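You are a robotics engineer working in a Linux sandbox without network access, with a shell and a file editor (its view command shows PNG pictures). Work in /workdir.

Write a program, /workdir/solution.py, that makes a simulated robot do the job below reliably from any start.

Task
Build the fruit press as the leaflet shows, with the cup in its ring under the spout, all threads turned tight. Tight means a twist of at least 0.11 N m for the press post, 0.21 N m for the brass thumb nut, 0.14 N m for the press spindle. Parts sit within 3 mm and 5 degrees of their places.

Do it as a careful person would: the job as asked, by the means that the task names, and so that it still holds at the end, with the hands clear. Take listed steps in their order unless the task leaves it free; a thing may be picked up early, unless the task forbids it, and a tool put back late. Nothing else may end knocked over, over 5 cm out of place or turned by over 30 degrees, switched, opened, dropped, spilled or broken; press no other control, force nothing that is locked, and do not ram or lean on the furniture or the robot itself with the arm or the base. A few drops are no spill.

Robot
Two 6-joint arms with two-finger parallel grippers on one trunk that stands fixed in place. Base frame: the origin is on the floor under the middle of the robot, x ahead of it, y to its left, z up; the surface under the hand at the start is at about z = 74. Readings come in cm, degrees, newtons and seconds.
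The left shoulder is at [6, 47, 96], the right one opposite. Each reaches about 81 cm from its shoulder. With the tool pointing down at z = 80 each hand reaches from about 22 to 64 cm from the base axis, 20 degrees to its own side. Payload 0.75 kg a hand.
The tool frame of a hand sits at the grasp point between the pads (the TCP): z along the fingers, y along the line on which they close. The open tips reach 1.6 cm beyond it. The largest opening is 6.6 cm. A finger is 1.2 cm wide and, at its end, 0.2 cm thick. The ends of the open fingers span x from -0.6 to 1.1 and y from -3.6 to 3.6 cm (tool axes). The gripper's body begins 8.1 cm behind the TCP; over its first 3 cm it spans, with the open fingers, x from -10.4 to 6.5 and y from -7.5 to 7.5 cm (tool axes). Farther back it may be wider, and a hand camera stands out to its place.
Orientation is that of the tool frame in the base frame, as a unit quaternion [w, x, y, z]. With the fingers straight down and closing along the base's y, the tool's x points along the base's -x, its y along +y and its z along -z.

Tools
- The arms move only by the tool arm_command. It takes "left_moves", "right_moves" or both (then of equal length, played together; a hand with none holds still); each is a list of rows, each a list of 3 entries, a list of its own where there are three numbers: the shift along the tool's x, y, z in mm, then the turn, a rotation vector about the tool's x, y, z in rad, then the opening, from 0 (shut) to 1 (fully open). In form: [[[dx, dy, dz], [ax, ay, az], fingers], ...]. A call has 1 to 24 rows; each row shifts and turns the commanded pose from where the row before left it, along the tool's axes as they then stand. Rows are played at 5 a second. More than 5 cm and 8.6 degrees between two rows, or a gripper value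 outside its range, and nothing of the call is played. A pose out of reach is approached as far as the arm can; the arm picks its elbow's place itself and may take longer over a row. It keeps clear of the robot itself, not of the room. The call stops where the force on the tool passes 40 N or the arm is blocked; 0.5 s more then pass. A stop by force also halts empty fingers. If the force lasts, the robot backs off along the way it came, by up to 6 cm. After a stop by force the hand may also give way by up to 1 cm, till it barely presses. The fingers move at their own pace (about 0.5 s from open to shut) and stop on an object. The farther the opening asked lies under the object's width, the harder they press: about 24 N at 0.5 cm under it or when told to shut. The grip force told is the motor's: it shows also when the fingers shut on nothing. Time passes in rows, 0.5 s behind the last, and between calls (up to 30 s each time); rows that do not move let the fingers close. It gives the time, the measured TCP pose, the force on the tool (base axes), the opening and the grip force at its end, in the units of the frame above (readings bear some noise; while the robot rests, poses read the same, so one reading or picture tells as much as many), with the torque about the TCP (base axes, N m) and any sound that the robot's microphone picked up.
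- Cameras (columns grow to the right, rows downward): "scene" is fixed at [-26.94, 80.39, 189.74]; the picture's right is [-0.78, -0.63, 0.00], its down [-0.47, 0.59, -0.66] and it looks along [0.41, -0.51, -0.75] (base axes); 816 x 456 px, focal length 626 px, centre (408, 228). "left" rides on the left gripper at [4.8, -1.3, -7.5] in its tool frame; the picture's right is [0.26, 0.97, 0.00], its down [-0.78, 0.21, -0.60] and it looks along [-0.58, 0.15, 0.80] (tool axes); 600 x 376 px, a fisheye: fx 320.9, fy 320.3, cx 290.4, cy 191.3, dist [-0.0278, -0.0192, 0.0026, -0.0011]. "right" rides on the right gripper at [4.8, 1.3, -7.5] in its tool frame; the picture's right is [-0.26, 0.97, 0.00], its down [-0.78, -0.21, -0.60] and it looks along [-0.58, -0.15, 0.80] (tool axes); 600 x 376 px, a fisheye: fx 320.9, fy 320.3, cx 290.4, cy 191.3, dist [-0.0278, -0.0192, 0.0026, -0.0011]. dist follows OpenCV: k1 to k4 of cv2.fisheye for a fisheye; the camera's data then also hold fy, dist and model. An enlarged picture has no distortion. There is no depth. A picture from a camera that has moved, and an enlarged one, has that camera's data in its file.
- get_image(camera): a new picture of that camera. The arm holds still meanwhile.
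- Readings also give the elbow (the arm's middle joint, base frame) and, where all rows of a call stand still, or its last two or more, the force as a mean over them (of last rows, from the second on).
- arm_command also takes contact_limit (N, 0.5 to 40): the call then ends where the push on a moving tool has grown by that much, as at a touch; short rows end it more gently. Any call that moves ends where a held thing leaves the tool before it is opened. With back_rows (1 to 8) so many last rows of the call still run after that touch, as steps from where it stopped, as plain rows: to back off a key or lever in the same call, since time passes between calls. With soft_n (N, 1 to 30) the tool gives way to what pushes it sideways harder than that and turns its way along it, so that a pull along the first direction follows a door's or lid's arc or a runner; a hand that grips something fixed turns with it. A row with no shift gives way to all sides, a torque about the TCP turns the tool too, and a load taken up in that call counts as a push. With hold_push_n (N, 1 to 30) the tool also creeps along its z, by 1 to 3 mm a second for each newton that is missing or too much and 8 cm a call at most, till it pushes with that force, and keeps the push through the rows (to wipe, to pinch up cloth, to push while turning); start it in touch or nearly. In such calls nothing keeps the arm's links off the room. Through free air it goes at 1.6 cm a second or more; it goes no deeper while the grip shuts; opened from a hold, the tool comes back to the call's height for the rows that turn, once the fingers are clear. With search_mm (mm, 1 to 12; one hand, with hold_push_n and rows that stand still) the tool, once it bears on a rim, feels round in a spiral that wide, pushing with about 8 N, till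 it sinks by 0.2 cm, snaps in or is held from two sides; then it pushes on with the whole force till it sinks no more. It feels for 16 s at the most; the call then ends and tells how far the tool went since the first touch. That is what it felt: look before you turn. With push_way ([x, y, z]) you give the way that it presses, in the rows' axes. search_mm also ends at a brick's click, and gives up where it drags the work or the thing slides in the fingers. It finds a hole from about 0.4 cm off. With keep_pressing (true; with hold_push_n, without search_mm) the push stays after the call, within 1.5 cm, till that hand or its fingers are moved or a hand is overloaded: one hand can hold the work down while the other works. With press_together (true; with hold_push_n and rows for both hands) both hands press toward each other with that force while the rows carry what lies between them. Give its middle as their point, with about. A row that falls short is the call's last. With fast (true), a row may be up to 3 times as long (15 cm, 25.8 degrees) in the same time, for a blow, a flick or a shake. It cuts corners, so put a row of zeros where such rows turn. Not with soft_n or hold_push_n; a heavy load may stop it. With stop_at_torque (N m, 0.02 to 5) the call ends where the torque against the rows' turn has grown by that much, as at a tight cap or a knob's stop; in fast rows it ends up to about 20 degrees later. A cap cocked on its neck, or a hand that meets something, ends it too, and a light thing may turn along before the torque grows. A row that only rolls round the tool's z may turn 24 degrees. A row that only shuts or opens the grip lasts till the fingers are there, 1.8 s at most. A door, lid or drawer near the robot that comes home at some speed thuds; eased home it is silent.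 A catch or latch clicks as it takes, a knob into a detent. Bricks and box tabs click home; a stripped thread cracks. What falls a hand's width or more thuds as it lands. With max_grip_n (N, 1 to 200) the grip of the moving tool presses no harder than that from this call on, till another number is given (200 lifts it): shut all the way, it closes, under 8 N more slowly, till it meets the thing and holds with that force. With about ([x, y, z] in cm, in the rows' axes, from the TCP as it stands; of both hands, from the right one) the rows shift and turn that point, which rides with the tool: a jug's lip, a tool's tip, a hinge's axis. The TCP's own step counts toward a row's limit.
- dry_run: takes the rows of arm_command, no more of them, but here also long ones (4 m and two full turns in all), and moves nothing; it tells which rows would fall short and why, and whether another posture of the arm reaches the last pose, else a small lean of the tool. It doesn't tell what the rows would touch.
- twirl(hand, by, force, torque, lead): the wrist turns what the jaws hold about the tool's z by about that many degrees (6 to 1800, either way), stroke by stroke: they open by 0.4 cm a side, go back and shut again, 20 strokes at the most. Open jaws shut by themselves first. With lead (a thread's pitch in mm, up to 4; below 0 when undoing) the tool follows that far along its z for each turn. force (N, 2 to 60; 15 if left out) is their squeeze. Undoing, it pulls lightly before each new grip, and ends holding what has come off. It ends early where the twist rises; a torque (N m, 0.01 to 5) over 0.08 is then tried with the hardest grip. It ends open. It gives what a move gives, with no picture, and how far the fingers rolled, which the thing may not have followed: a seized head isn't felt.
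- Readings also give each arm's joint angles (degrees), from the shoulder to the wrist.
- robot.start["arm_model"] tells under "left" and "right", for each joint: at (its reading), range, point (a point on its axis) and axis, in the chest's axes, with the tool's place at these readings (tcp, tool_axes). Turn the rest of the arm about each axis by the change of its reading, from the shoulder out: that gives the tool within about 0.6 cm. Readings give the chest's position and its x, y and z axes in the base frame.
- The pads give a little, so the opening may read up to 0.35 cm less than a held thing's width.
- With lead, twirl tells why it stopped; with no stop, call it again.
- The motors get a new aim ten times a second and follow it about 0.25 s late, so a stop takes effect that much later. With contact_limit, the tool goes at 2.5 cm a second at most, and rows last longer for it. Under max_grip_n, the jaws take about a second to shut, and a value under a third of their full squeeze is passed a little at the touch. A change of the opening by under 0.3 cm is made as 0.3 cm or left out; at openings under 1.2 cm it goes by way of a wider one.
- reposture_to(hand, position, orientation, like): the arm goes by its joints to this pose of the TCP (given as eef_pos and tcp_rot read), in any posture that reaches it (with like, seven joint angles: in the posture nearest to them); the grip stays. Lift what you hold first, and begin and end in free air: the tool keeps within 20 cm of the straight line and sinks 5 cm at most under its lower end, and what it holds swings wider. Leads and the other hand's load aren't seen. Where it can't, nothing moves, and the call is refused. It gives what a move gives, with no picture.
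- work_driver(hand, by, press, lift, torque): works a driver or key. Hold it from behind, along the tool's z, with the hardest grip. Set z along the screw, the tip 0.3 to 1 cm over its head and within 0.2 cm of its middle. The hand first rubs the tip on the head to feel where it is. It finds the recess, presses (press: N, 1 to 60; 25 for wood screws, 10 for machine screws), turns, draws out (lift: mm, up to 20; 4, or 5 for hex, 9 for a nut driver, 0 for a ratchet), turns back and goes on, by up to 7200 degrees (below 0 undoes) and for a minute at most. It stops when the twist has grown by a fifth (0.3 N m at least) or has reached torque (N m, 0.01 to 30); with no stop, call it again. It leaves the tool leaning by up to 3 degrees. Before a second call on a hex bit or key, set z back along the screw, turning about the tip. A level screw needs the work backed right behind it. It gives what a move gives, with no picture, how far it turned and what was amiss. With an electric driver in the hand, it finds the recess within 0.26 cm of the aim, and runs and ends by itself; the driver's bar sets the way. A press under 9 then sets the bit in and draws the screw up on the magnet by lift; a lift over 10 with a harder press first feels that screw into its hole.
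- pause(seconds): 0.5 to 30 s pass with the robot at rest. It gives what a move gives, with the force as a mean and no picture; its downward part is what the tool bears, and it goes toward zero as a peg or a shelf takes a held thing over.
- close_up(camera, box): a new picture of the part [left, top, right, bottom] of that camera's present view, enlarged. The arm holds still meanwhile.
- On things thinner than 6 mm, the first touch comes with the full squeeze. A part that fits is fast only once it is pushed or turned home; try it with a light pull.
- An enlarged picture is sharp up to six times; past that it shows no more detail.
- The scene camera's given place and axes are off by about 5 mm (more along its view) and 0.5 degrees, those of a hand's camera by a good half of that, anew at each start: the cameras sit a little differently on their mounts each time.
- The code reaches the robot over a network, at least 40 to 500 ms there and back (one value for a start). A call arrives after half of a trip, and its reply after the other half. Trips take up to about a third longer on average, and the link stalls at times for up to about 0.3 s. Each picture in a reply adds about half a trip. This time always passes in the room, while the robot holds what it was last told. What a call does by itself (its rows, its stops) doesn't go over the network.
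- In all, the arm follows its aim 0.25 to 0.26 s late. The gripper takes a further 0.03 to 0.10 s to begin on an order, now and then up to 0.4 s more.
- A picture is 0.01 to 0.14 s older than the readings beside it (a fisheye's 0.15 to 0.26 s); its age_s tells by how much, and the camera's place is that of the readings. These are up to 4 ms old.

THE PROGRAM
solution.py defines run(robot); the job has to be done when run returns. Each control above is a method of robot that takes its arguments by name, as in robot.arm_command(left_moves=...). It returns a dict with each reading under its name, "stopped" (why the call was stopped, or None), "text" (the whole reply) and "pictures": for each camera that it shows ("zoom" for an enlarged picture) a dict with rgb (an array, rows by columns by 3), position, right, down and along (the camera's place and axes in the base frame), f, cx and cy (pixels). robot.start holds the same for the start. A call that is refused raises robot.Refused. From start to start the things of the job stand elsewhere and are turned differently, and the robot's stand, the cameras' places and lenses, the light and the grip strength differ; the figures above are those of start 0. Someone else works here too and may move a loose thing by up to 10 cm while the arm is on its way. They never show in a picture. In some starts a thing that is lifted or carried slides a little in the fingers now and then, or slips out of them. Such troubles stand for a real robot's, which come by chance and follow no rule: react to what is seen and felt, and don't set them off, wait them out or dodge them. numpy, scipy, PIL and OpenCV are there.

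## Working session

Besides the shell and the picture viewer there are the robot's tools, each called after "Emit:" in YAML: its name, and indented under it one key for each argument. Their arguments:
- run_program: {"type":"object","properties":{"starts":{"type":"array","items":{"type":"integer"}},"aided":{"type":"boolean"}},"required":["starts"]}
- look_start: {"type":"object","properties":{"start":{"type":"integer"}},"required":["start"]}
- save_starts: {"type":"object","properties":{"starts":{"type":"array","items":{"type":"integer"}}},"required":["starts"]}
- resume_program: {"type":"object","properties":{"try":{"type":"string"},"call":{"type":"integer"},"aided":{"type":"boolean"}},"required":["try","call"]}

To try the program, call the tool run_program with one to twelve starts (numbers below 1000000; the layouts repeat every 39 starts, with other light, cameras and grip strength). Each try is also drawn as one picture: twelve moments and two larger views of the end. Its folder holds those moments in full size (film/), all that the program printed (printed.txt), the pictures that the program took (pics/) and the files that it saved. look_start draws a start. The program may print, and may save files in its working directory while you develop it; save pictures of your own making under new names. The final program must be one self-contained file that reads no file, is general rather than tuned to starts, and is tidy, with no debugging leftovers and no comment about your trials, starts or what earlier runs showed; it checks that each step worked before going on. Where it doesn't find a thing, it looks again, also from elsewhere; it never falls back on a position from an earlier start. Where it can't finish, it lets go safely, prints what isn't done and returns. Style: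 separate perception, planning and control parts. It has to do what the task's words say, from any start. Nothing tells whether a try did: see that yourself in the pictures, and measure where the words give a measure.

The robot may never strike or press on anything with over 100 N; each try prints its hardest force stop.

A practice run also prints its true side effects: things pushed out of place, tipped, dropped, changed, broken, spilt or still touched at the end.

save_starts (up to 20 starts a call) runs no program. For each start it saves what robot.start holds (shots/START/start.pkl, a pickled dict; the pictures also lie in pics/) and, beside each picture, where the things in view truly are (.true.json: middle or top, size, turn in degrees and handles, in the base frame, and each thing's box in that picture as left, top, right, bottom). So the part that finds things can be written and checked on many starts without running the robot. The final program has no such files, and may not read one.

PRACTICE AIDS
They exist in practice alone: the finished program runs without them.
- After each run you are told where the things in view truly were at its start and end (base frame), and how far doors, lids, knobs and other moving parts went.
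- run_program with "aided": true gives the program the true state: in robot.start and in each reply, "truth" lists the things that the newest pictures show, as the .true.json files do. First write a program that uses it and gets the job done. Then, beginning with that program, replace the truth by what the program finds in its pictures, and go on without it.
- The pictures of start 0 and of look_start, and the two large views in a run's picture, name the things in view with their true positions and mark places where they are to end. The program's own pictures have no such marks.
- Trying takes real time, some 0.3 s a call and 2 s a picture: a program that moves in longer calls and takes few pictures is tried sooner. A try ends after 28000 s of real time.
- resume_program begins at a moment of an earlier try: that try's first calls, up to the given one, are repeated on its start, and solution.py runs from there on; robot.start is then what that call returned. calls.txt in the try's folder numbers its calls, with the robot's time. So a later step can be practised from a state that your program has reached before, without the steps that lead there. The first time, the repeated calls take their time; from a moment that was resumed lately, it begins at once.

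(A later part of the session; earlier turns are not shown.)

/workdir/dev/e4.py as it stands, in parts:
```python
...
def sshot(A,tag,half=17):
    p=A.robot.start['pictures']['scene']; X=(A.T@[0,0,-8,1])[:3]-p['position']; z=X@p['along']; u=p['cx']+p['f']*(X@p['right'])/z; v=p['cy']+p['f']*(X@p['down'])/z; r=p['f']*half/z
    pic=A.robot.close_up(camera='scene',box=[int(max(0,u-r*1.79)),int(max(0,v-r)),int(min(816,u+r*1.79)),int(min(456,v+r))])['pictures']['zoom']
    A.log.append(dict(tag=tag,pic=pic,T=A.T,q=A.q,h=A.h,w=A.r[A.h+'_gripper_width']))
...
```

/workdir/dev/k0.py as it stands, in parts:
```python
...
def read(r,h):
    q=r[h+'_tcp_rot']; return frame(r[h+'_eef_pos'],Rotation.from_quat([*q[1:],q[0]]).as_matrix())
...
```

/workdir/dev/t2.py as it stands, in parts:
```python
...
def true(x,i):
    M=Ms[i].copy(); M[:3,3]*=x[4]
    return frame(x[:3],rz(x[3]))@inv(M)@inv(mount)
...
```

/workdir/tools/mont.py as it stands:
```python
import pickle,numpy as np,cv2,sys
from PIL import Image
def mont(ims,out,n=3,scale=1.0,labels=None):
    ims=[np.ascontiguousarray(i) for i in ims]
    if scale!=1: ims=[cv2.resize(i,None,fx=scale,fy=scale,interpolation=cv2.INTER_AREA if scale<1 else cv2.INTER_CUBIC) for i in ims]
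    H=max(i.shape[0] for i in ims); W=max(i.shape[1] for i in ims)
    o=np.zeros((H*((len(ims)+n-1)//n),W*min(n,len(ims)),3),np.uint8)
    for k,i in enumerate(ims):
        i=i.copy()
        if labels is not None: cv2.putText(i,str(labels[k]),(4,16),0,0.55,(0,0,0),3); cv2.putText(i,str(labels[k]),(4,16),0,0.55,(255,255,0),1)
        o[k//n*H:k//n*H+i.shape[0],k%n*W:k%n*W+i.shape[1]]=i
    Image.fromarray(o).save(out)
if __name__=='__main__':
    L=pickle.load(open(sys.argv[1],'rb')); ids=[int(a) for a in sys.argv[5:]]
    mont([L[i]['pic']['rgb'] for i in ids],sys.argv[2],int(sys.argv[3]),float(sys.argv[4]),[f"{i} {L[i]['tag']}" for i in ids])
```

View /workdir/view/a.png

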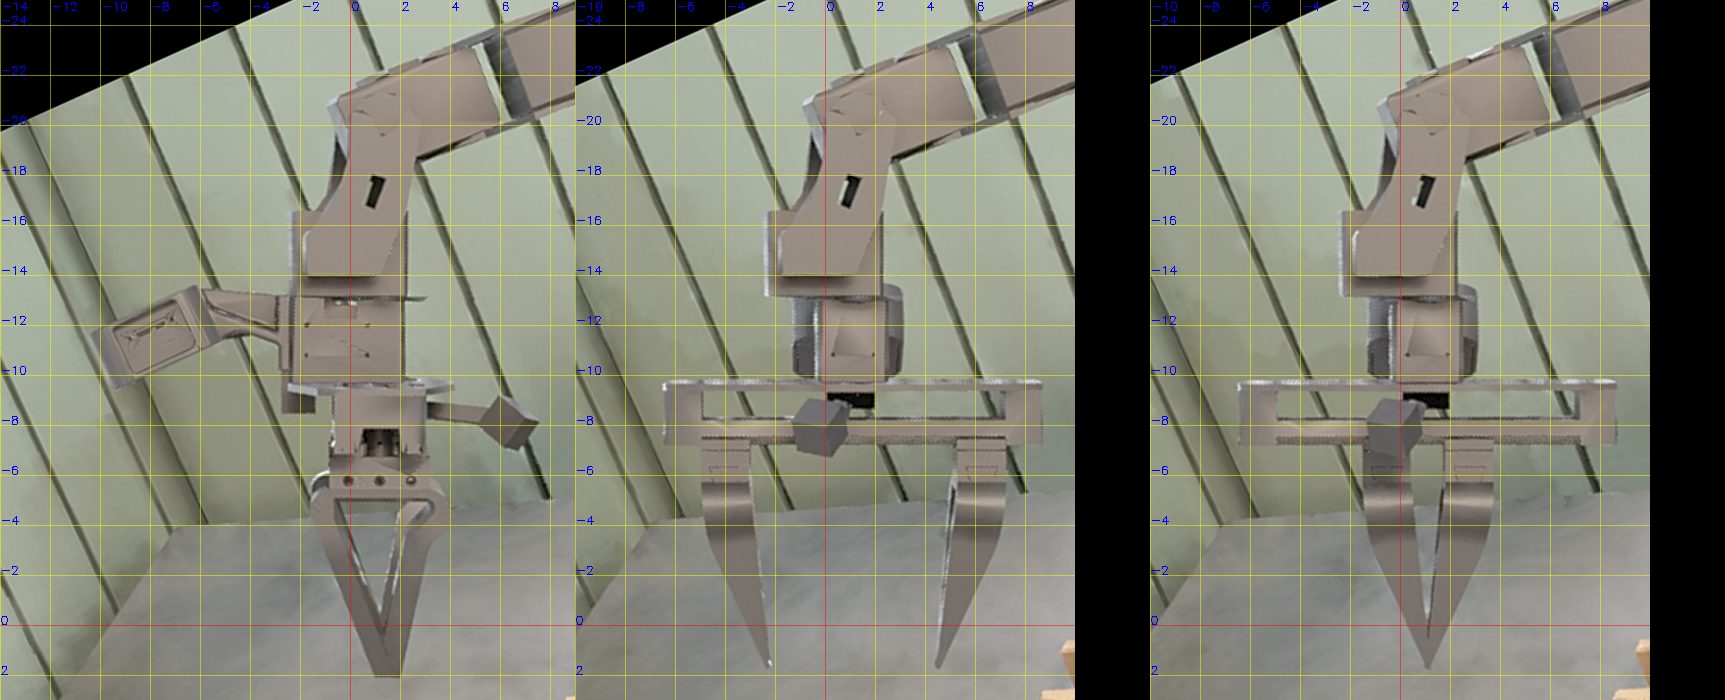

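```bash
cd /workdir
mkdir -p src; cat > src/a_geometry.py <<'EOF'
"""Builds the fruit press of the leaflet with two soft, roughly calibrated arms.

Lengths are in cm and joint angles in degrees. A pose is a 4 x 4 matrix; a twist is a shift and a rotation vector.
"""
import itertools
import math
from collections import namedtuple

import cv2
import numpy as np

# ======================================================================================================================
# Geometry
# ======================================================================================================================

inv = np.linalg.inv
norm = np.linalg.norm
UP = np.array([0.0, 0.0, 1.0])


def pose(place=(0, 0, 0), axes=None):
    """A pose, or a stack of poses, from places and rotation matrices."""
    place, axes = np.asarray(place, float), np.eye(3) if axes is None else axes
    result = np.zeros(np.broadcast_shapes(place.shape[:-1], axes.shape[:-2]) + (4, 4))
    result[..., :3, :3], result[..., :3, 3], result[..., 3, 3] = axes, place, 1
    return result


def shift(x=0.0, y=0.0, z=0.0):
    return pose(np.stack(np.broadcast_arrays(x, y, z), -1))


def turn(axis, degrees):
    """A turn, or a stack of turns, about the x, y or z axis."""
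    angle = np.radians(degrees)
    i, j = {"x": (1, 2), "y": (2, 0), "z": (0, 1)}[axis]
    result = np.zeros(np.shape(angle) + (4, 4)) + np.eye(4)
    result[..., i, i] = result[..., j, j] = np.cos(angle)
    result[..., j, i] = np.sin(angle)
    result[..., i, j] = -result[..., j, i]
    return result


def standing(x, y, z, yaw=0.0):
    return shift(x, y, z) @ turn("z", yaw)


def from_twist(twist):
    return pose(twist[:3], cv2.Rodrigues(np.array(twist[3:], float))[0])


def to_twist(frame):
    axes = frame[..., :3, :3]
    sine = (axes[..., [2, 0, 1], [1, 2, 0]] - axes[..., [1, 2, 0], [2, 0, 1]]) / 2
    length = norm(sine, axis=-1, keepdims=True)
    angle = np.arctan2(length, (np.trace(axes, axis1=-2, axis2=-1)[..., None] - 1) / 2)
    return np.concatenate([frame[..., :3, 3], sine * angle / np.maximum(length, 1e-12)], -1)


def adjoint(frame):
    """The matrix that carries a small twist out of a frame into its parent."""
    axes = frame[:3, :3]
    return np.block([[axes, np.cross(frame[:3, 3], axes.T).T], [np.zeros((3, 3)), axes]])


def spread(shifts, degrees):
    """The covariance of a twist, from its standard deviations along and about the axes."""
    return np.diag(np.r_[np.ones(3) * shifts, np.radians(np.ones(3) * degrees)] ** 2)


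def moved(frame, points):
    return np.asarray(points, float) @ np.swapaxes(frame[..., :3, :3], -1, -2) + (
        frame[..., None, :3, 3] if np.ndim(points) > 1 else frame[..., :3, 3])


def squared_up(axes):
    left, _, right = np.linalg.svd(axes)
    return left @ right


def yaw_of(frame):
    return math.degrees(math.atan2(frame[1, 0], frame[0, 0]))


def lean_of(frame):
    return math.degrees(math.acos(min(1.0, frame[2, 2])))


def wrapped(degrees, period=360):
    return (degrees + period / 2) % period - period / 2


def gap_between(first, second):
    """How far two poses are apart, in cm and in degrees."""
    twist = to_twist(inv(first) @ second)
    return norm(twist[..., :3], axis=-1), np.degrees(norm(twist[..., 3:], axis=-1))


def between(first, second, shares):
    twist = to_twist(inv(first) @ second)
    return np.array([first @ from_twist(twist * share) for share in shares])


class Solids:
    """A set of blocks and tubes. An item is (pose of the middle, half sizes, bore); a block's bore is below zero."""

    def __init__(self, items):
        self.inward = inv(np.array([item[0] for item in items]).reshape(-1, 4, 4))
        self.half = np.array([item[1] for item in items], float).reshape(-1, 1, 3)
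        self.bore = np.array([item[2] for item in items], float).reshape(-1, 1)

    def _distances(self, points, chosen):
        local, half, bore = moved(self.inward[chosen], points), self.half[chosen], self.bore[chosen]
        over = np.abs(local) - half
        radius = np.hypot(local[..., 0], local[..., 1])
        wall = np.maximum(radius - half[..., 0], np.where(bore > 0, bore - radius, -np.inf))
        x, y, z = np.where(bore < 0, over[..., 0], wall), np.where(bore < 0, over[..., 1], wall.clip(None, 0)), over[..., 2]
        outside = np.sqrt(x.clip(0) ** 2 + y.clip(0) ** 2 + z.clip(0) ** 2)
        return outside + np.maximum(np.maximum(x, z), np.where(bore < 0, y, x)).clip(None, 0)

    def clearance(self, centres, radii, enough):
        """For each set of balls, their least distance to the solids, up to the distance that is enough."""
        result = np.full(len(centres), float(enough))
        middles = centres.mean(1)
        extent = (norm(centres - middles[:, None], axis=2) + radii).max(1)
        near = self._distances(middles, slice(None)) < extent + enough
        for k in np.flatnonzero(near.any(1)):
            sets = np.flatnonzero(near[k])
            distances = self._distances(centres[sets].reshape(-1, 3), [k]).reshape(len(sets), -1)
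            result[sets] = np.minimum(result[sets], (distances - radii).min(1))
        return result

    def hide(self, eye, points, skin=0.03):
        """Which points cannot be seen from the eye."""
        start = moved(self.inward, [eye])
        ray = moved(self.inward, points) - start + 1e-9
        half = self.half - skin
        ends = (-half - start) / ray, (half - start) / ray
        enter, leave = np.minimum(*ends).max(2).clip(0), np.maximum(*ends).min(2).clip(None, 1)
        square = (ray[..., :2] ** 2).sum(2)
        nearest = -(ray[..., :2] * start[..., :2]).sum(2) / square
        miss = ((start[..., :2] + nearest[..., None] * ray[..., :2]) ** 2).sum(2)
        outer = np.where(self.bore < 0, np.inf, np.sqrt((half[..., 0] ** 2 - miss).clip(0) / square))
        inner = np.where(self.bore > 0, np.sqrt(((self.bore + skin) ** 2 - miss).clip(0) / square), 0)
        enter, leave = np.maximum(enter, nearest - outer), np.minimum(leave, nearest + outer)
        return ((enter < np.minimum(leave, nearest - inner)) | (np.maximum(enter, nearest + inner) < leave)).any(0)


def block(x, y, z, frame=np.eye(4)):
    """A solid block over three ranges."""
    ranges = np.sort(np.array([x, y, z], float))
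    return frame @ pose(ranges.mean(1)), np.ptp(ranges, axis=1) / 2, -1.0


def tube(radius, z, bore=0.0, frame=np.eye(4)):
    return frame @ shift(z=np.mean(z)), np.array([radius, radius, np.ptp(z) / 2]), bore


def placed(frame, items):
    return [(frame @ middle, half, bore) for middle, half, bore in items]


EOF
cat > src/b_robot.py <<'EOF'
# ======================================================================================================================
# The robot's build
# ======================================================================================================================

SIDES = {"left": 1, "right": -1}
UPPER_ARM, ELBOW_BEND, FOREARM, HAND_LENGTH = 30.594, 11.31, 30.0, 19.97
JOINT_RANGE = np.array([[-170, -95, 24, -168, 10, -170], [170, 62, 168, 168, 121, 170]], float)
FULL_OPENING, FINGER_TIP = 6.6, 1.6


def shoulder_of(hand):
    return np.array([6.0, 47.0 * SIDES[hand], 96.0])


def arm_frames(hand, joints):
    """The poses of elbow, wrist and tool for joint angles, which may be stacked."""
    side, q = SIDES[hand], np.moveaxis(joints, -1, 0)
    elbow = pose(shoulder_of(hand)) @ turn("z", -side * q[0]) @ turn("y", q[1] + ELBOW_BEND) @ shift(z=UPPER_ARM)
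    wrist = elbow @ turn("y", q[2] - ELBOW_BEND) @ shift(z=FOREARM)
    return elbow, wrist, wrist @ turn("z", -side * q[3]) @ turn("y", q[4]) @ standing(0, 0, HAND_LENGTH, -side * q[5])


def tool_of(hand, joints):
    return arm_frames(hand, joints)[2]


def joints_for(hand, tool):
    """Joint angles for tool poses, elbow up and wrist bent down; NaN where the arm is too short."""
    side = SIDES[hand]
    x, y, z = np.moveaxis(tool[..., :3, 3] - HAND_LENGTH * tool[..., :3, 2] - shoulder_of(hand), -1, 0)
    cosine = (x * x + y * y + z * z - UPPER_ARM ** 2 - FOREARM ** 2) / (2 * UPPER_ARM * FOREARM)
    bend = np.arccos(np.where(np.abs(cosine) <= 1, cosine, np.nan))
    rise = np.arctan2(np.hypot(x, y), z) - np.arctan2(FOREARM * np.sin(bend), UPPER_ARM + FOREARM * np.cos(bend))
    swing = np.arctan2(y, x)
    rest = turn("y", -np.degrees(rise + bend)) @ turn("z", -np.degrees(swing)) @ tool
    joints = [-side * swing, rise, bend, -side * np.arctan2(rest[..., 1, 2], rest[..., 0, 2]),
              np.arccos(rest[..., 2, 2].clip(-1, 1)), -side * np.arctan2(rest[..., 2, 1], -rest[..., 2, 0])]
    return np.degrees(np.stack(joints, -1)) + [0, -ELBOW_BEND, ELBOW_BEND, 0, 0, 0]


def joint_room(joints):
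    """How many degrees the joint that is nearest to an end of its range has left."""
    return np.nan_to_num(np.minimum(joints - JOINT_RANGE[0], JOINT_RANGE[1] - joints), nan=-99).min(-1)


def jacobian(hand, joints):
    """The tool's twist, in its own axes, for a degree of each joint."""
    return to_twist(inv(tool_of(hand, joints)) @ tool_of(hand, joints + 0.01 * np.eye(6))).T / 0.01


def pointing(place, bearing=0.0, tilt=0.0, roll=0.0):
    """A tool pose: fingers down, swung out by tilt toward the bearing, then rolled about themselves."""
    return pose(place) @ turn("z", bearing) @ turn("y", 180 - np.asarray(tilt)) @ turn("z", roll)


def finger_section(z):
    """A finger's range across (x) and outward from half the opening (y) at a place along it."""
    along = [-7.5, -5.6, -4.4, FINGER_TIP]
    return [np.interp(z, along, ends) for ends in
            ([-1.9, -2.5, -2.6, -0.25], [1.9, 2.6, 2.6, 0.85], [0.6, 0.6, 0.5, 0.0], [2.5, 2.5, 2.45, 0.2])]


def finger_corners(opening, sign, stations):
    sections = [(z, finger_section(z)) for z in stations]
    return np.array([(x, sign * (opening / 2 + y), z) for z, ends in sections for x in ends[:2] for y in ends[2:]])


def finger_balls(opening):
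    """Balls (x, y, z, radius) that fill both fingers."""
    balls = []
    for z in (1.5, 1.1, 0.5, -0.2, -1.1, -2.2, -3.4, -4.7, -6.3):
        left, right, inner, outer = finger_section(z)
        radius = (outer - inner) / 2 + 0.02
        balls += [(x, sign * (opening + inner + outer) / 2, z, radius)
                  for x in np.linspace(left + 0.8 * radius, right - 0.8 * radius, 3) for sign in (1, -1)]
    return np.array(balls)


def body_balls(hand):
    """Balls that fill the gripper's rail, its camera, the bracket opposite and the wrist."""
    rail = [(x, y, -8.8, 1.55) for x in (-0.8, 0.8) for y in np.linspace(-6.4, 6.4, 8)]
    camera = [(5.4, -1.3 * SIDES[hand], -8.4, 1.3), (3.2, -1.3 * SIDES[hand], -8.8, 0.8)]
    bracket = [(-8.4, -0.9, -11.6, 2.3), (-8.4, 0.9, -11.6, 2.3), (-5.0, 0, -12.3, 1.6), (-2.8, 0, -9.8, 1.5)]
    return np.array(rail + camera + bracket + [(-0.8, 0, -11.8, 3.0), (0, 0, -15, 3.7), (0, 0, -19.5, 3.6)])


def arm_solids(hand, joints):
    """Coarse solids round one arm."""
    elbow, wrist, tool = arm_frames(hand, joints)
    return [tube(5.0, (-UPPER_ARM, 3), frame=elbow), tube(3.6, (-FOREARM, 3), frame=wrist),
            tube(3.8, (-HAND_LENGTH - 2, -9), frame=tool), block((-10.4, -2), (-2.3, 2.3), (-13.7, -9.3), tool),
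            block((-2.7, 2.7), (-7.6, 7.6), (-10, -4), tool), block((2, 6.5), (-2.4, 2.4), (-9.5, -7.2), tool),
            block((-2.0, 2.0), (-5.5, 5.5), (-4, FINGER_TIP), tool)]


EOF
cat > src/c_parts.py <<'EOF'
# ======================================================================================================================
# The parts, each in a frame at the middle of its underside
# ======================================================================================================================

TABLE = 74.0


def rectangle(x, y):
    return np.array([(x[0], y[0]), (x[1], y[0]), (x[1], y[1]), (x[0], y[1])], float)


def polygon(apothem, count):
    angles = np.arange(count) * 2 * np.pi / count
    return np.c_[np.cos(angles), np.sin(angles)] * apothem / np.cos(np.pi / count)


def both(half):
    return -half, half


class Shape:
    """What a part looks like: points on its edges, round sides, spots of colour and the solids that fill it.

    An edge's sign tells that it is brighter on its left (1) or right (-1); a key edge is level and easy to see."""

    def __init__(self, spacing, period=360):
        self.spacing, self.period = spacing, period
        self.edges, self.rounds, self.spots, self.solids = np.zeros((0, 8)), [], [], []

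    def _add(self, points, ways, sign, key, frame):
        rows = np.c_[moved(frame, points), ways @ frame[:3, :3].T, np.tile([sign, key], (len(points), 1))]
        self.edges = np.vstack([self.edges, rows])

    def line(self, start, end, sign=0, key=False, frame=np.eye(4)):
        way = np.subtract(end, start)
        count = max(2, round(norm(way) / self.spacing))
        shares = (np.arange(count)[:, None] + 1) / (count + 1)
        self._add(start + way * shares, np.tile(way / norm(way), (count, 1)), sign, key, frame)

    def loop(self, corners, z, sign=0, key=False, frame=np.eye(4)):
        for start, end in zip(corners, np.roll(corners, -1, 0)):
            self.line((*start, z), (*end, z), sign, key, frame)

    def circle(self, radius, z, sign=0, key=False, frame=np.eye(4), span=180):
        count = max(10, round(radius * np.radians(2 * span) / self.spacing))
        angles = np.radians(span) * ((2 * np.arange(count) + 1) / count - 1)
        cos, sin = np.cos(angles), np.sin(angles)
        self._add(np.c_[radius * cos, radius * sin, 0 * cos + z], np.c_[-sin, cos, 0 * cos], sign, key, frame)

    def box(self, x, y, z, key=False, frame=np.eye(4)):
        self.solids.append(block(x, y, z, frame))
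        self.loop(rectangle(x, y), z[0], frame=frame)
        self.loop(rectangle(x, y), z[1], key=key, frame=frame)
        for corner in rectangle(x, y):
            self.line((*corner, z[0]), (*corner, z[1]), frame=frame)

    def side(self, radius, z, bore=0.0, frame=np.eye(4)):
        self.solids.append(tube(radius, z, bore, frame))
        self.rounds.append((frame, radius, np.linspace(*z, max(2, round(np.ptp(z) / self.spacing)) + 2)[1:-1]))

    def rod(self, radius, z, bore=0.0, key=False, frame=np.eye(4)):
        self.side(radius, z, bore, frame)
        self.circle(radius, z[0], frame=frame)
        self.circle(radius, z[1], key=key, frame=frame)
        if bore:
            self.circle(bore, z[1], key=key, frame=frame)

    def paint(self, colour, corners, z):
        self.spots += [(colour, np.array([*corner, z])) for corner in corners]

    def joined(self, others):
        """This shape together with others, each given with its pose."""
        whole = Shape(self.spacing, self.period)
        for shape, frame in [(self, np.eye(4)), *others]:
            rows = np.c_[moved(frame, shape.edges[:, :3]), shape.edges[:, 3:6] @ frame[:3, :3].T, shape.edges[:, 6:]]
            whole.edges = np.vstack([whole.edges, rows])
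            whole.rounds += [(frame @ inner, radius, heights) for inner, radius, heights in shape.rounds]
            whole.spots += [(colour, moved(frame, point)) for colour, point in shape.spots]
            whole.solids += placed(frame, shape.solids)
        return whole

    def outline(self, eye):
        """Points, directions and signs of all edges, with those that the round sides show to this eye."""
        rows = [self.edges[:, :7]]
        for frame, radius, heights in self.rounds:
            x, y, _ = moved(inv(frame), eye)
            for sign in (1, -1) if math.hypot(x, y) > radius else ():
                angle = math.atan2(y, x) + sign * math.acos(radius / math.hypot(x, y))
                points = np.c_[np.tile([radius * math.cos(angle), radius * math.sin(angle)], (len(heights), 1)), heights]
                rows.append(np.c_[moved(frame, points), np.tile([*frame[:3, 2], 0], (len(heights), 1))])
        rows = np.vstack(rows)
        return rows[:, :3], rows[:, 3:6], rows[:, 6]


BOARD_TOP, TRAY_FLOOR, LUG_TOP, SLOT_TOP, STUD_TOP = 1.2, 5.65, 6.77, 7.49, 8.1
SLOT_RADIUS, STUD_SPAN, RING_PLACE = 5.9, 10.8, -12.2
SLOT_BEARINGS = (54, 18, -18, -54, -90), (-126, -162, 162, 126, 90)
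STAVE_HALF, STAVE_LENGTH = (0.5, 1.45), 9.8


def base_shape():
    shape = Shape(0.7)
    shape.circle(8.79, 6.99, key=True, span=165)
    shape.circle(8.38, 6.99, -1, span=165)
    shape.circle(8.79, 5.0, span=165)
    shape.loop(polygon(6.84, 10), SLOT_TOP, 1, key=True)
    shape.loop(polygon(5.05, 10), SLOT_TOP, -1, key=True)
    shape.loop(polygon(5.05, 10), TRAY_FLOOR, 1)
    for bearing in sum(SLOT_BEARINGS, ()):
        shape.loop(rectangle((5.364, 6.433), both(1.495)), SLOT_TOP, -1, frame=turn("z", bearing))
        shape.solids.append(block((5.05, 6.84), both(1.9), (TRAY_FLOOR, SLOT_TOP), turn("z", bearing)))
    shape.loop(rectangle((-15.84, 10.22), both(13.37)), BOARD_TOP, key=True)
    shape.circle(2.99, BOARD_TOP, -1, key=True, frame=shift(RING_PLACE))
    shape.circle(3.3, BOARD_TOP, 1, frame=shift(RING_PLACE))
    for side in (1, -1):
        for x in both(1.43):
            shape.line((x, side * 8.7, LUG_TOP), (x, side * 12.35, LUG_TOP), key=True)
            shape.line((x, side * 8.7, 5.17), (x, side * 12.35, 5.17))
        shape.line((-1.43, side * 12.35, LUG_TOP), (1.43, side * 12.35, LUG_TOP), key=True)
        shape.solids.append(block(both(1.43), (side * 8.4, side * 12.35), (5.17, LUG_TOP)))
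        shape.side(0.37, (LUG_TOP, STUD_TOP), frame=shift(y=side * STUD_SPAN))
        for y in (1.33, 0.97):
            shape.line((-8.7, side * y, 6.67), (-11.23, side * y, 6.67))
        for x in (-14.43, 9.06):
            shape.circle(0.41, BOARD_TOP + 0.1, frame=shift(x, side * 11.99))
        shape.paint("red", [(0, side * 9.5), (-10, side * 0.6)], LUG_TOP)
        shape.paint("wood", [(-14, side * 9), (-9, side * 11), (-14, side * 5), (7, side * 11)], BOARD_TOP)
    shape.solids += [tube(8.79, (5.0, 6.99), 8.38), tube(8.79, (5.0, TRAY_FLOOR)), tube(6.5, (BOARD_TOP, 5.0)),
                     block((-11.23, -8.6), both(1.33), (5.0, 6.67)), block((-15.84, 10.22), both(13.37), (0, BOARD_TOP))]
    shape.paint("red", [*polygon(7.4, 12), *polygon(3, 4)], SLOT_TOP)
    return shape


def stave_shape():
    shape, (x, y) = Shape(0.6, 180), STAVE_HALF
    shape.solids.append(block(both(x), both(y), (0.1, STAVE_LENGTH - 0.1)))
    for z in (0.15, STAVE_LENGTH - 0.15):
        shape.loop(rectangle(both(x), both(y)), z)
    shape.loop(rectangle(both(x - 0.15), both(y - 0.15)), STAVE_LENGTH, key=True)
    for corner in rectangle(both(x), both(y)):
        shape.line((*corner, 0.15), (*corner, STAVE_LENGTH - 0.15))
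    shape.paint("wood", [(0, 0)], STAVE_LENGTH)
    return shape


def stave_rack_shape():
    shape = Shape(0.7, 180)
    shape.box(both(10.76), both(5.3), (0, 2.58), key=True)
    shape.paint("wood", [(x, y) for x in (-10, -6.3, -2.1, 2.1, 6.3, 10) for y in (-4.5, 0, 4.5)], 2.58)
    return shape


def ram_shape():
    shape = Shape(0.5, 0)
    shape.rod(4.9, (0, 1.15), key=True)
    shape.side(1.2, (1.15, 10.86))
    shape.rod(1.3, (10.86, 11.2), key=True)
    shape.paint("wood", polygon(3.6, 8), 1.15)
    shape.paint("plain", polygon(0.4, 3), 11.2)
    return shape


def cup_shape():
    shape = Shape(0.4, 0)
    shape.rod(2.75, (0, 3.4), 2.5, key=True)
    shape.circle(2.75, 3.1)
    shape.paint("plain", polygon(1.5, 6), 3.4)
    return shape


def hoop_shape():
    shape = Shape(0.6, 180)
    shape.side(7.15, (0, 1.6), 6.6)
    shape.solids.append(tube(7.15, (1.3, 1.6), 5.4))
    shape.circle(7.15, 0)
    shape.circle(7.15, 1.6, key=True)
    shape.circle(5.4, 1.6, key=True)
    for side in (1, -1):
        shape.box(both(1.05), sorted((side * 7.1, side * 8.8)), (0, 1.6), key=True)
        shape.paint("dark", [(x, side * y) for x in both(0.5) for y in (7.6, 8.3)], 1.6)
    shape.paint("dark", polygon(6.1, 12), 1.6)
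    shape.paint("light", [*polygon(3, 4), *polygon(9, 6)], 1.6)
    return shape


def yoke_shape():
    shape = Shape(0.6, 180)
    shape.box(both(12.4), both(1.5), (0, 1.55), key=True)
    shape.rod(1.4, (1.55, 2.0), 0.8, key=True)
    for side in (1, -1):
        shape.circle(0.44, 1.55, -1, frame=shift(side * STUD_SPAN))
        shape.paint("red", [(side * x, y) for x in (3, 6, 9, 11.8) for y in both(0.8)], 1.55)
    return shape


def post_rack_shape():
    shape = Shape(0.6, 180)
    shape.box(both(12.5), both(2.3), (0, 2.8), key=True)
    shape.paint("wood", [(x, y) for x in (-11.7, -7.5, -2.2, 2.2, 7.5, 11.7) for y in both(1.3)], 2.8)
    return shape


def post_shape():
    shape = Shape(0.5, 0)
    shape.rod(0.9, (0, 11.3))
    shape.side(0.38, (11.3, 13.7))
    shape.circle(0.33, 13.8)
    return shape


def nut_shape():
    shape = Shape(0.35, 0)
    shape.rod(1.5, (0, 1.5), 0.4, key=True)
    shape.paint("wood", polygon(0.9, 3), 1.5)
    return shape


def spindle_shape():
    shape = Shape(0.4, 180)
    shape.side(0.7, (0, 7.0))
    shape.circle(0.65, 0)
    shape.rod(1.1, (7.0, 9.0))
    for side in (1, -1):
        shape.rod(0.45, (1.1, 4.0), frame=shift(z=8.0) @ turn("y", side * 90))
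    return shape


BASE, STAVE, STAVE_RACK, RAM, CUP = base_shape(), stave_shape(), stave_rack_shape(), ram_shape(), cup_shape()
HOOP, YOKE, POST_RACK, POST, NUT = hoop_shape(), yoke_shape(), post_rack_shape(), post_shape(), nut_shape()
SPINDLE = spindle_shape()
STAVE_SEATS = [shift(4.2 * i, 2.8 * j, 0.8) for j in (1, -1) for i in range(-2, 3)]
POST_SEATS = [shift(9.7 * side, 0, 2.8) for side in (1, -1)]
NUT_SEATS = [shift(4.85 * side, 0, 2.8) for side in (1, -1)]


EOF
cat > src/d_vision.py <<'EOF'
# ======================================================================================================================
# Perception: from pictures to poses
# ======================================================================================================================

Fit = namedtuple("Fit", "pose information support seen")


class Picture:
    """A pinhole picture, the pose of its camera, and what is known to stand in the way."""

    def __init__(self, data):
        self.rgb = data["rgb"]
        self.stated = pose(data["position"], squared_up(np.stack([data["right"], data["down"], data["along"]], 1)))
        self.camera = self.stated
        self.focal, self.centre = data["f"], np.array([data["cx"], data["cy"]]) - 0.5
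        self.size = np.array(self.rgb.shape[1::-1])
        self.covered = np.zeros(self.rgb.shape[:2], np.uint8)
        self.hiders = []
        self.light = cv2.GaussianBlur((self.rgb / np.float32(128)) ** np.float32(2.2), (0, 0), 0.8)

    def pixels(self, points):
        """Where points that are given in the camera's frame lie in the picture."""
        return points[..., :2] / points[..., 2:].clip(0.3) * self.focal + self.centre

    def cover(self, corners, margin):
        """Marks the hull of some points, given in the camera's frame, as hiding what lies behind it."""
        hull = cv2.convexHull(self.pixels(corners).clip(-2e4, 2e4).astype(np.int32))
        cv2.fillConvexPoly(self.covered, hull, 1)
        cv2.polylines(self.covered, [hull], True, 1, 2 * max(1, round(margin)))

    def shows(self, frame, points, solids=()):
        """Which points of a part with this pose and these solids can be seen."""
        local = moved(inv(self.camera) @ frame, points)
        pixels = self.pixels(local)
        shown = (local[:, 2] > 1) & (pixels > 4).all(1) & (pixels < self.size - 5).all(1)
        shown[shown] = self.covered[pixels[shown, 1].astype(int), pixels[shown, 0].astype(int)] == 0
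        obstacles = placed(frame, solids) + self.hiders
        if obstacles and shown.any():
            shown[shown] = ~Solids(obstacles).hide(self.camera[:3, 3], moved(frame, points[shown]))
        return shown

    def colours(self):
        """How well each pixel passes for each colour that the parts have, from 0 to 1."""
        rgb = cv2.GaussianBlur(self.rgb, (0, 0), 1.0).astype(np.float32) + 4
        ratios = np.log(rgb[..., :2] / rgb[..., 1:])
        grey = (np.abs(ratios).max(2) < 0.2) & (rgb[..., 1] > 70) & (self.covered == 0)
        bench = np.median(rgb[grey], 0) if grey.sum() > 500 else np.full(3, 130.0)
        red, green, blue = np.moveaxis(np.log(rgb / bench), 2, 0)

        def above(value, low, high):
            return ((value - low) / (high - low)).clip(0, 1).astype(np.float32)

        warm, reddish = above(red - blue, 0.2, 0.4), above(red - 3 * green + 2 * blue, 0.1, 0.4)
        bright = above(np.maximum(red, green), -0.65, -0.4)
        return {"red": warm * reddish, "wood": warm * (1 - reddish), "plain": 1 - warm, "light": bright,
                "dark": (1 - warm) * (1 - bright)}

    def edges_across(self, pixels, normals, signs, reach):
        """For each pixel the offset along its normal to the likeliest edge within reach, and that edge's contrast."""
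        steps = np.arange(-reach - 1, reach + 1.01, 0.5)
        profile = 0
        for aside in (-1.5, 0, 1.5):
            at = (pixels + aside * normals[:, ::-1] * [1, -1])[:, None] + normals[:, None] * steps[:, None]
            profile = profile + cv2.remap(self.light, at.astype(np.float32), None, cv2.INTER_LINEAR,
                                          borderMode=cv2.BORDER_REPLICATE) / 3
        slope, steps = profile[:, 2:] - profile[:, :-2], steps[1:-1]
        strength = np.where(signs[:, None] * slope[..., 0] < 0, 0, norm(slope, axis=2))
        contrast = strength / np.sqrt(profile[:, 1:-1].mean(2) + 0.02) * 64
        peak = np.zeros(strength.shape, bool)
        peak[:, 1:-1] = (strength[:, 1:-1] >= strength[:, 2:]) & (strength[:, 1:-1] >= strength[:, :-2])
        merit = peak * np.sqrt(contrast) * np.exp(-0.8 * (steps / reach) ** 2)
        best, rows = merit.argmax(1).clip(1, len(steps) - 2), np.arange(len(pixels))
        before, at, after = (strength[rows, best + k] for k in (-1, 0, 1))
        offsets = steps[best] + (0.25 * (before - after) / np.minimum(before - 2 * at + after, -1e-6)).clip(-0.5, 0.5)
        return offsets, contrast[rows, best] * peak[rows, best]


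def match_edges(picture, shape, frame, reach):
    """How far the picture's edges lie from those of the posed shape, how that changes with a twist, and weights."""
    view = inv(picture.camera) @ frame
    points, ways, signs = shape.outline(inv(view)[:3, 3])
    shown = picture.shows(frame, points, shape.solids)
    if not shown.any():
        return np.zeros(0), np.zeros((0, 6)), np.zeros(0)
    points, local = points[shown], moved(view, points[shown])
    pixels = picture.pixels(local)
    along = picture.pixels(local + 0.01 * ways[shown] @ view[:3, :3].T) - pixels
    normals = along[:, ::-1] * [1, -1] / (norm(along, axis=1, keepdims=True) + 1e-12)
    offsets, contrast = picture.edges_across(pixels, normals, signs[shown], reach)
    pull = np.c_[normals, -(normals * local[:, :2]).sum(1) / local[:, 2]] * picture.focal / local[:, 2:] @ view[:3, :3]
    return offsets, np.c_[pull, np.cross(points, pull)], ((contrast - 2) / 6).clip(0, 1)


def fit_shape(pictures, shape, guess, doubt, reach=0.4):
    """Moves a shape from a guessed pose, whose twist has the covariance doubt, till its edges lie on the pictures'.

    The guess may be off by about reach, in cm."""
    scale = max(picture.focal / norm(picture.camera[:3, 3] - guess[:3, 3]) for picture in pictures)
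    frame, prior, pixels = guess, inv(doubt), max(3.0, reach * scale)
    for pixels in [*np.geomspace(pixels, 2.5, 2 + int(2.2 * math.log(pixels / 2.5))), 2.0]:
        offsets, rates, weights = map(np.concatenate, zip(*(match_edges(p, shape, frame, pixels) for p in pictures)))
        twist, known = np.zeros(6), to_twist(inv(guess) @ frame)
        for width in (0.7, 0.45, 0.3):
            trust = weights / (1 + ((offsets - rates @ twist) / (width * pixels)) ** 2) ** 2 / (0.45 * pixels) ** 2
            information = rates.T @ (rates * trust[:, None])
            twist = np.linalg.solve(information + prior, rates.T @ (trust * offsets) - prior @ known)
        frame = frame @ from_twist(twist)
    agreeing = np.sqrt(weights) * np.exp(-0.5 * ((offsets - rates @ twist) / 0.8) ** 2)
    return Fit(frame, information, agreeing.sum() / max(1, len(offsets)), len(offsets))


def colour_support(picture, shape, frame, colours):
    """The share of a posed shape's visible spots that have their colour."""
    points = np.array([point for _, point in shape.spots])
    pixels = picture.pixels(moved(inv(picture.camera) @ frame, points)).round().astype(int)
    shares = [colours[colour][y, x] for (colour, _), (x, y), shown
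              in zip(shape.spots, pixels, picture.shows(frame, points)) if shown]
    return np.mean(shares) if shares else 0.0


def likely_places(picture, shape, area, colours, yaws=None, level=TABLE, cell=0.3, count=4):
    """Poses at which an upright shape may stand in the area (middle, half sizes), judged by key edges and colours.

    The picture is laid flat at each height that matters, so that moving the shape only shifts its pattern."""
    keys = shape.edges[shape.edges[:, 7] > 0]
    keys = keys[np.linspace(0, len(keys) - 1, min(len(keys), 110)).astype(int)]
    spots = np.array([point for _, point in shape.spots])
    border = int(norm(np.vstack([keys[:, :2], spots[:, :2]]), axis=1).max() / cell) + 2
    middle, half = np.asarray(area[0][:2]), (np.ones(2) * area[1] / cell).astype(int)
    x, y = np.meshgrid(*(middle[i] + cell * np.arange(-half[i] - border, half[i] + border + 1) for i in (0, 1)))
    soft = cv2.GaussianBlur(picture.rgb, (0, 0), max(0.5, 0.45 * cell * picture.focal / norm(picture.camera[:3, 3] - [*middle, level])))
    layers = {}

    def layer(z):
        if z not in layers:
            at = picture.pixels(moved(inv(picture.camera), np.stack([x, y, 0 * x + level + z], -1))).astype(np.float32)
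            hidden = cv2.dilate(cv2.remap(picture.covered, at, None, cv2.INTER_NEAREST, borderValue=1), np.ones((3, 3)))
            flat = cv2.remap(soft, at, None, cv2.INTER_LINEAR).astype(np.float32)
            slopes = cv2.Sobel(flat, -1, 1, 0) / 8, cv2.Sobel(flat, -1, 0, 1) / 8
            across = [np.abs(slopes[1] * math.cos(a) - slopes[0] * math.sin(a)).max(2) for a in np.arange(8) * np.pi / 8]
            maps = {k: cv2.GaussianBlur((across[k] - across[k - 4]) / (across[k] + across[k - 4] + 4), (0, 0), 0.6)
                    for k in range(8)}
            maps.update({name: cv2.remap(colours[name], at, None, cv2.INTER_LINEAR) - 0.7 for name, _ in shape.spots})
            layers[z] = {name: np.where(hidden, np.float32(0), values) for name, values in maps.items()}
        return layers[z]

    yaws = (np.arange(0, shape.period, 4.0) if shape.period else [0.0]) if yaws is None else yaws
    scores = np.zeros((len(yaws), 2 * half[1] + 1, 2 * half[0] + 1), np.float32)
    for score, yaw in zip(scores, yaws):
        ways = np.round((np.degrees(np.arctan2(keys[:, 4], keys[:, 3])) + yaw) / 22.5).astype(int) % 8
        for points, names in ((keys[:, :3], ways), (spots, [name for name, _ in shape.spots])):
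            total = np.zeros_like(score)
            for (u, v), z, name in zip(np.round(moved(turn("z", yaw), points)[:, :2] / cell).astype(int) + border,
                                       np.round(points[:, 2] * 2) / 2, names):
                total += layer(z)[name][v:v + score.shape[0], u:u + score.shape[1]]
            score += total / len(points)
    best, turned, places = scores.max(0), scores.argmax(0), []
    for _ in range(count):
        v, u = np.unravel_index(best.argmax(), best.shape)
        if best[v, u] > 0:
            places.append((best[v, u], standing(*(middle + cell * ([u, v] - half)), level, yaws[turned[v, u]])))
        cv2.circle(best, (int(u), int(v)), int(1.5 / cell), -1.0, -1)
    return places


EOF
cat > dev/lib.py <<'EOF'
"""dev: loads the src modules into one namespace, plus drawing helpers"""
import glob,sys,pickle,json,time
sys.path.insert(0,'/workdir/tools')
for _f in sorted(glob.glob('/workdir/src/*.py')): exec(compile(open(_f).read(),_f,'exec'))
from mont import mont
np.set_printoptions(suppress=True,linewidth=200,precision=2)
def load(s): return pickle.load(open(f'/workdir/shots/{s}/start.pkl','rb'))
def truth(s,cam='scene'): return json.load(open(glob.glob(f'/workdir/shots/{s}/pics/*{cam}.true.json')[0]))
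def draw(pic,items,s=1.0,colour=(0,255,255),crop=None):
    im=cv2.resize(pic.rgb,None,fx=s,fy=s,interpolation=cv2.INTER_CUBIC); allu=[]
    for shape,frame in items:
        P=shape.outline(moved(inv(frame),pic.camera[:3,3]))[0]; P=P[pic.shows(frame,P,shape.solids)]
        for u in (pic.pixels(moved(inv(pic.camera)@frame,P))+0.5)*s-0.5:
            cv2.circle(im,tuple(np.round(u*16).astype(int)),12,colour,-1,cv2.LINE_AA,4); allu.append(u)
    cs,_=cv2.findContours(cv2.resize(pic.covered,None,fx=s,fy=s),cv2.RETR_EXTERNAL,cv2.CHAIN_APPROX_SIMPLE); cv2.drawContours(im,cs,-1,(255,0,255),1)
    if crop and allu:
        c=np.mean([np.min(allu,0),np.max(allu,0)],0); im=cv2.getRectSubPix(im,(crop,crop),tuple(map(float,np.round(c)+.5*(1-crop%2))))
    return im
EOF
cat > dev/t6.py <<'EOF'
from lib import *
res={}; ims=[]
for s in range(39):
    d=load(s); pic=Picture(d['pictures']['scene']); t=time.process_time(); col=pic.colours()
    for h in SIDES: pic.hiders+=arm_solids(h,np.delete(d[h+'_joint angles'],2))
    c=likely_places(pic,BASE,([48,5],[30,35]),col,yaws=np.arange(-20,21,4.),cell=0.4,count=2)
    fits=[fit_shape([pic],BASE,p,spread([1,1,.3],[.4,.4,4]),0.8) for sc,p in c]
    f=max(fits,key=lambda f:f.support); res[s]=f.pose
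    print(s,np.array([sc for sc,_ in c]),f.pose[:3,3],round(yaw_of(f.pose),1),round(f.support,2),f.seen,round(colour_support(pic,BASE,f.pose,col),2),'d',np.array([norm((f.pose[:3,3]-shoulder_of(h))[:2]) for h in SIDES]).round(0),round(time.process_time()-t,2))
    ims.append(draw(pic,[(BASE,f.pose)],1.3,crop=200))
pickle.dump(res,open('bases.pkl','wb')); mont(ims,'/workdir/view/a.png',8,labels=list(range(39)))
EOF
cd dev; export OMP_NUM_THREADS=1 OPENBLAS_NUM_THREADS=1; python t6.py
```

```text
0 [0.21 0.08] [40.85 10.35 74.04] -0.4 0.8 411 0.93 d [51. 67.] 0.2
1 [0.1  0.06] [47.18  5.39 74.12] 0.8 0.72 284 1.0 d [59. 67.] 0.19
2 [0.68 0.59] [45.98  3.5  73.33] -0.2 0.77 700 0.9 d [59. 64.] 0.19
3 [0.3  0.22] [41.27 -1.05 74.06] -0.2 0.77 401 1.0 d [60. 58.] 0.18
4 [0.07] [40.77  0.52 74.02] -0.1 0.78 311 0.98 d [58. 59.] 0.16
5 [0.65 0.51] [50.17 -0.86 73.97] 0.1 0.78 699 0.89 d [65. 64.] 0.19Traceback (most recent call last):
  File "/workdir/dev/t6.py", line 8, in <module>
    f=max(fits,key=lambda f:f.support); res[s]=f.pose
ValueError: max() iterable argument is empty
```

View /workdir/view/a.png

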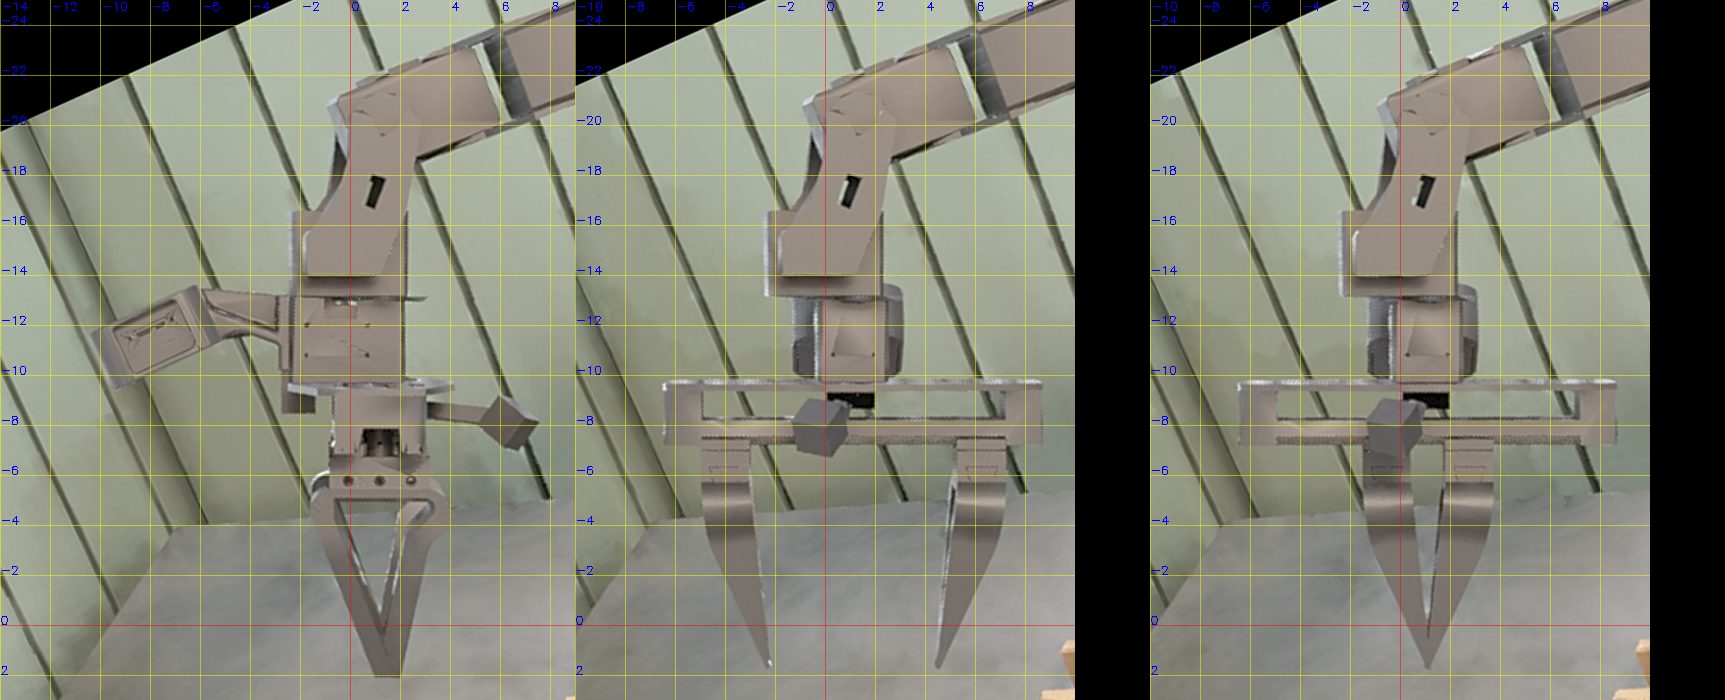

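```bash
cd /workdir/dev; export OMP_NUM_THREADS=1 OPENBLAS_NUM_THREADS=1; python - <<'EOF'
s=open('/workdir/src/a_geometry.py').read()
s=s.replace('''def placed(frame, items):''','''def corners_of(item):
    middle, half, bore = item
    around = np.sqrt(2 if bore < 0 else 1.17) * np.exp(1j * np.pi / 4 * np.arange(1, 9, 2 if bore < 0 else 1))
    return moved(middle, [half * [at.real, at.imag, z] for at in around for z in (-1, 1)])


def placed(frame, items):''')
open('/workdir/src/a_geometry.py','w').write(s)
s=open('t6.py').read()
s=s.replace("""for h in SIDES: pic.hiders+=arm_solids(h,np.delete(d[h+'_joint angles'],2))""","""for h in SIDES:
        for it in arm_solids(h,np.delete(d[h+'_joint angles'],2)): pic.cover(moved(inv(pic.camera),corners_of(it)),1)""")
s=s.replace("    f=max","    if not fits: print(s,'none'); ims.append(ims[-1]*0); continue\n    f=max").replace("count=2","count=4").replace("print(s,np.array([sc for sc,_ in c])","print(s,np.array([sc for sc,_ in c[:1]])")
open('t6.py','w').write(s)
EOF
python t6.py
```

```text
0 [0.37] [40.83 10.38 74.08] -0.5 0.8 389 0.93 d [51. 67.] 0.21
1 [0.27] [47.13  5.31 74.15] 0.2 0.75 268 1.0 d [59. 67.] 0.19
2 [0.68] [45.98  3.5  73.33] -0.2 0.77 700 0.9 d [59. 64.] 0.21
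3 [0.29] [41.33 -1.1  74.03] 0.5 0.75 346 1.0 d [60. 58.] 0.18
4 [0.33] [40.79  0.58 73.94] -0.2 0.79 262 0.98 d [58. 59.] 0.18
5 [0.65] [50.17 -0.86 73.97] 0.1 0.78 699 0.89 d [65. 64.] 0.21
6 [0.24] [45.17  0.33 73.83] 0.2 0.77 214 1.0 d [61. 61.] 0.18
7 [0.28] [39.74  1.03 74.02] 0.6 0.76 272 1.0 d [57. 59.] 0.19
8 [0.55] [50.15  3.87 73.88] 0.4 0.81 550 0.98 d [62. 67.] 0.21
9 [0.62] [51.63  0.2  73.97] -0.5 0.78 686 0.89 d [65. 66.] 0.22
10 [0.26] [45.75 17.17 74.02] 0.4 0.82 201 1.0 d [50. 75.] 0.19
11 [0.63] [56.12  6.61 74.18] 0.2 0.79 699 0.91 d [64. 73.] 0.23
12 [0.62] [46.05  9.5  73.53] -0.6 0.78 674 0.9 d [55. 69.] 0.23
13 [0.68] [46.96  4.6  73.75] -0.3 0.82 674 0.94 d [59. 66.] 0.26
14 [0.66] [54.81  5.85 74.06] -0.2 0.81 680 0.94 d [64. 72.] 0.23
15 [0.66] [46.51  9.07 73.28] -0.2 0.79 697 0.89 d [55. 69.] 0.22
16 [0.26] [51.55 10.97 74.09] -0.5 0.73 319 0.89 d [58. 74.] 0.2
17 [0.5] [56.42  9.65 74.05] 0.0 0.78 529 0.95 d [63. 76.] 0.21
18 [0.41] [45.95  5.49 74.39] 0.7 0.76 455 0.9 d [58. 66.] 0.2
19 [0.74] [52.46 -5.08 74.98] 0.2 0.81 700 0.95 d [70. 63.] 0.23
20 [0.34] [45.67  7.23 74.52] 0.1 0.74 336 0.99 d [56. 67.] 0.2
21 [0.63] [51.75  5.22 73.86] -0.1 0.81 677 0.9 d [62. 69.] 0.23
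22 [0.52] [56.23 -4.77 74.2 ] 0.1 0.77 501 1.0 d [72. 66.] 0.21
23 [0.71] [45.74  5.13 74.06] 0.3 0.8 681 0.94 d [58. 66.] 0.22
24 [0.41] [53.87 10.57 73.9 ] 0.2 0.78 454 0.85 d [60. 75.] 0.2
25 [0.65] [45.42 10.42 73.87] -0.1 0.81 678 0.93 d [54. 70.] 0.24
26 [0.39] [50.24 11.81 74.16] 2.8 0.65 448 0.93 d [57. 74.] 0.21
27 [0.29] [42.18 -0.08 74.13] -0.0 0.82 254 1.0 d [59. 59.] 0.19
28 [0.37] [52.74  0.36 74.52] -0.3 0.74 428 0.9 d [66. 67.] 0.2
29 [0.54] [44.22  8.86 73.69] 0.0 0.78 562 0.91 d [54. 68.] 0.21
30 [0.16] [51.01 14.59 74.21] -2.1 0.7 137 1.0 d [55. 76.] 0.18
31 [0.35] [55.93  8.45 73.93] -0.5 0.7 392 0.97 d [63. 75.] 0.19
32 [0.33] [41.14 -3.01 74.11] -0.7 0.75 301 1.0 d [61. 56.] 0.18
33 [0.62] [51.56 16.06 74.9 ] 0.1 0.76 659 0.94 d [55. 78.] 0.22
34 [0.47] [40.13 15.07 74.13] 0.1 0.82 473 0.95 d [47. 71.] 0.2
35 [0.59] [41.22  7.15 73.56] -0.3 0.74 694 0.91 d [53. 65.] 0.22
36 [0.2] [41.09  4.45 73.7 ] -0.6 0.77 177 1.0 d [55. 62.] 0.18
37 [0.32] [45.73 10.07 73.98] -0.5 0.77 301 0.92 d [54. 70.] 0.19
38 [0.65] [57.04 13.99 74.26] 0.3 0.77 704 0.91 d [61. 80.] 0.22
```

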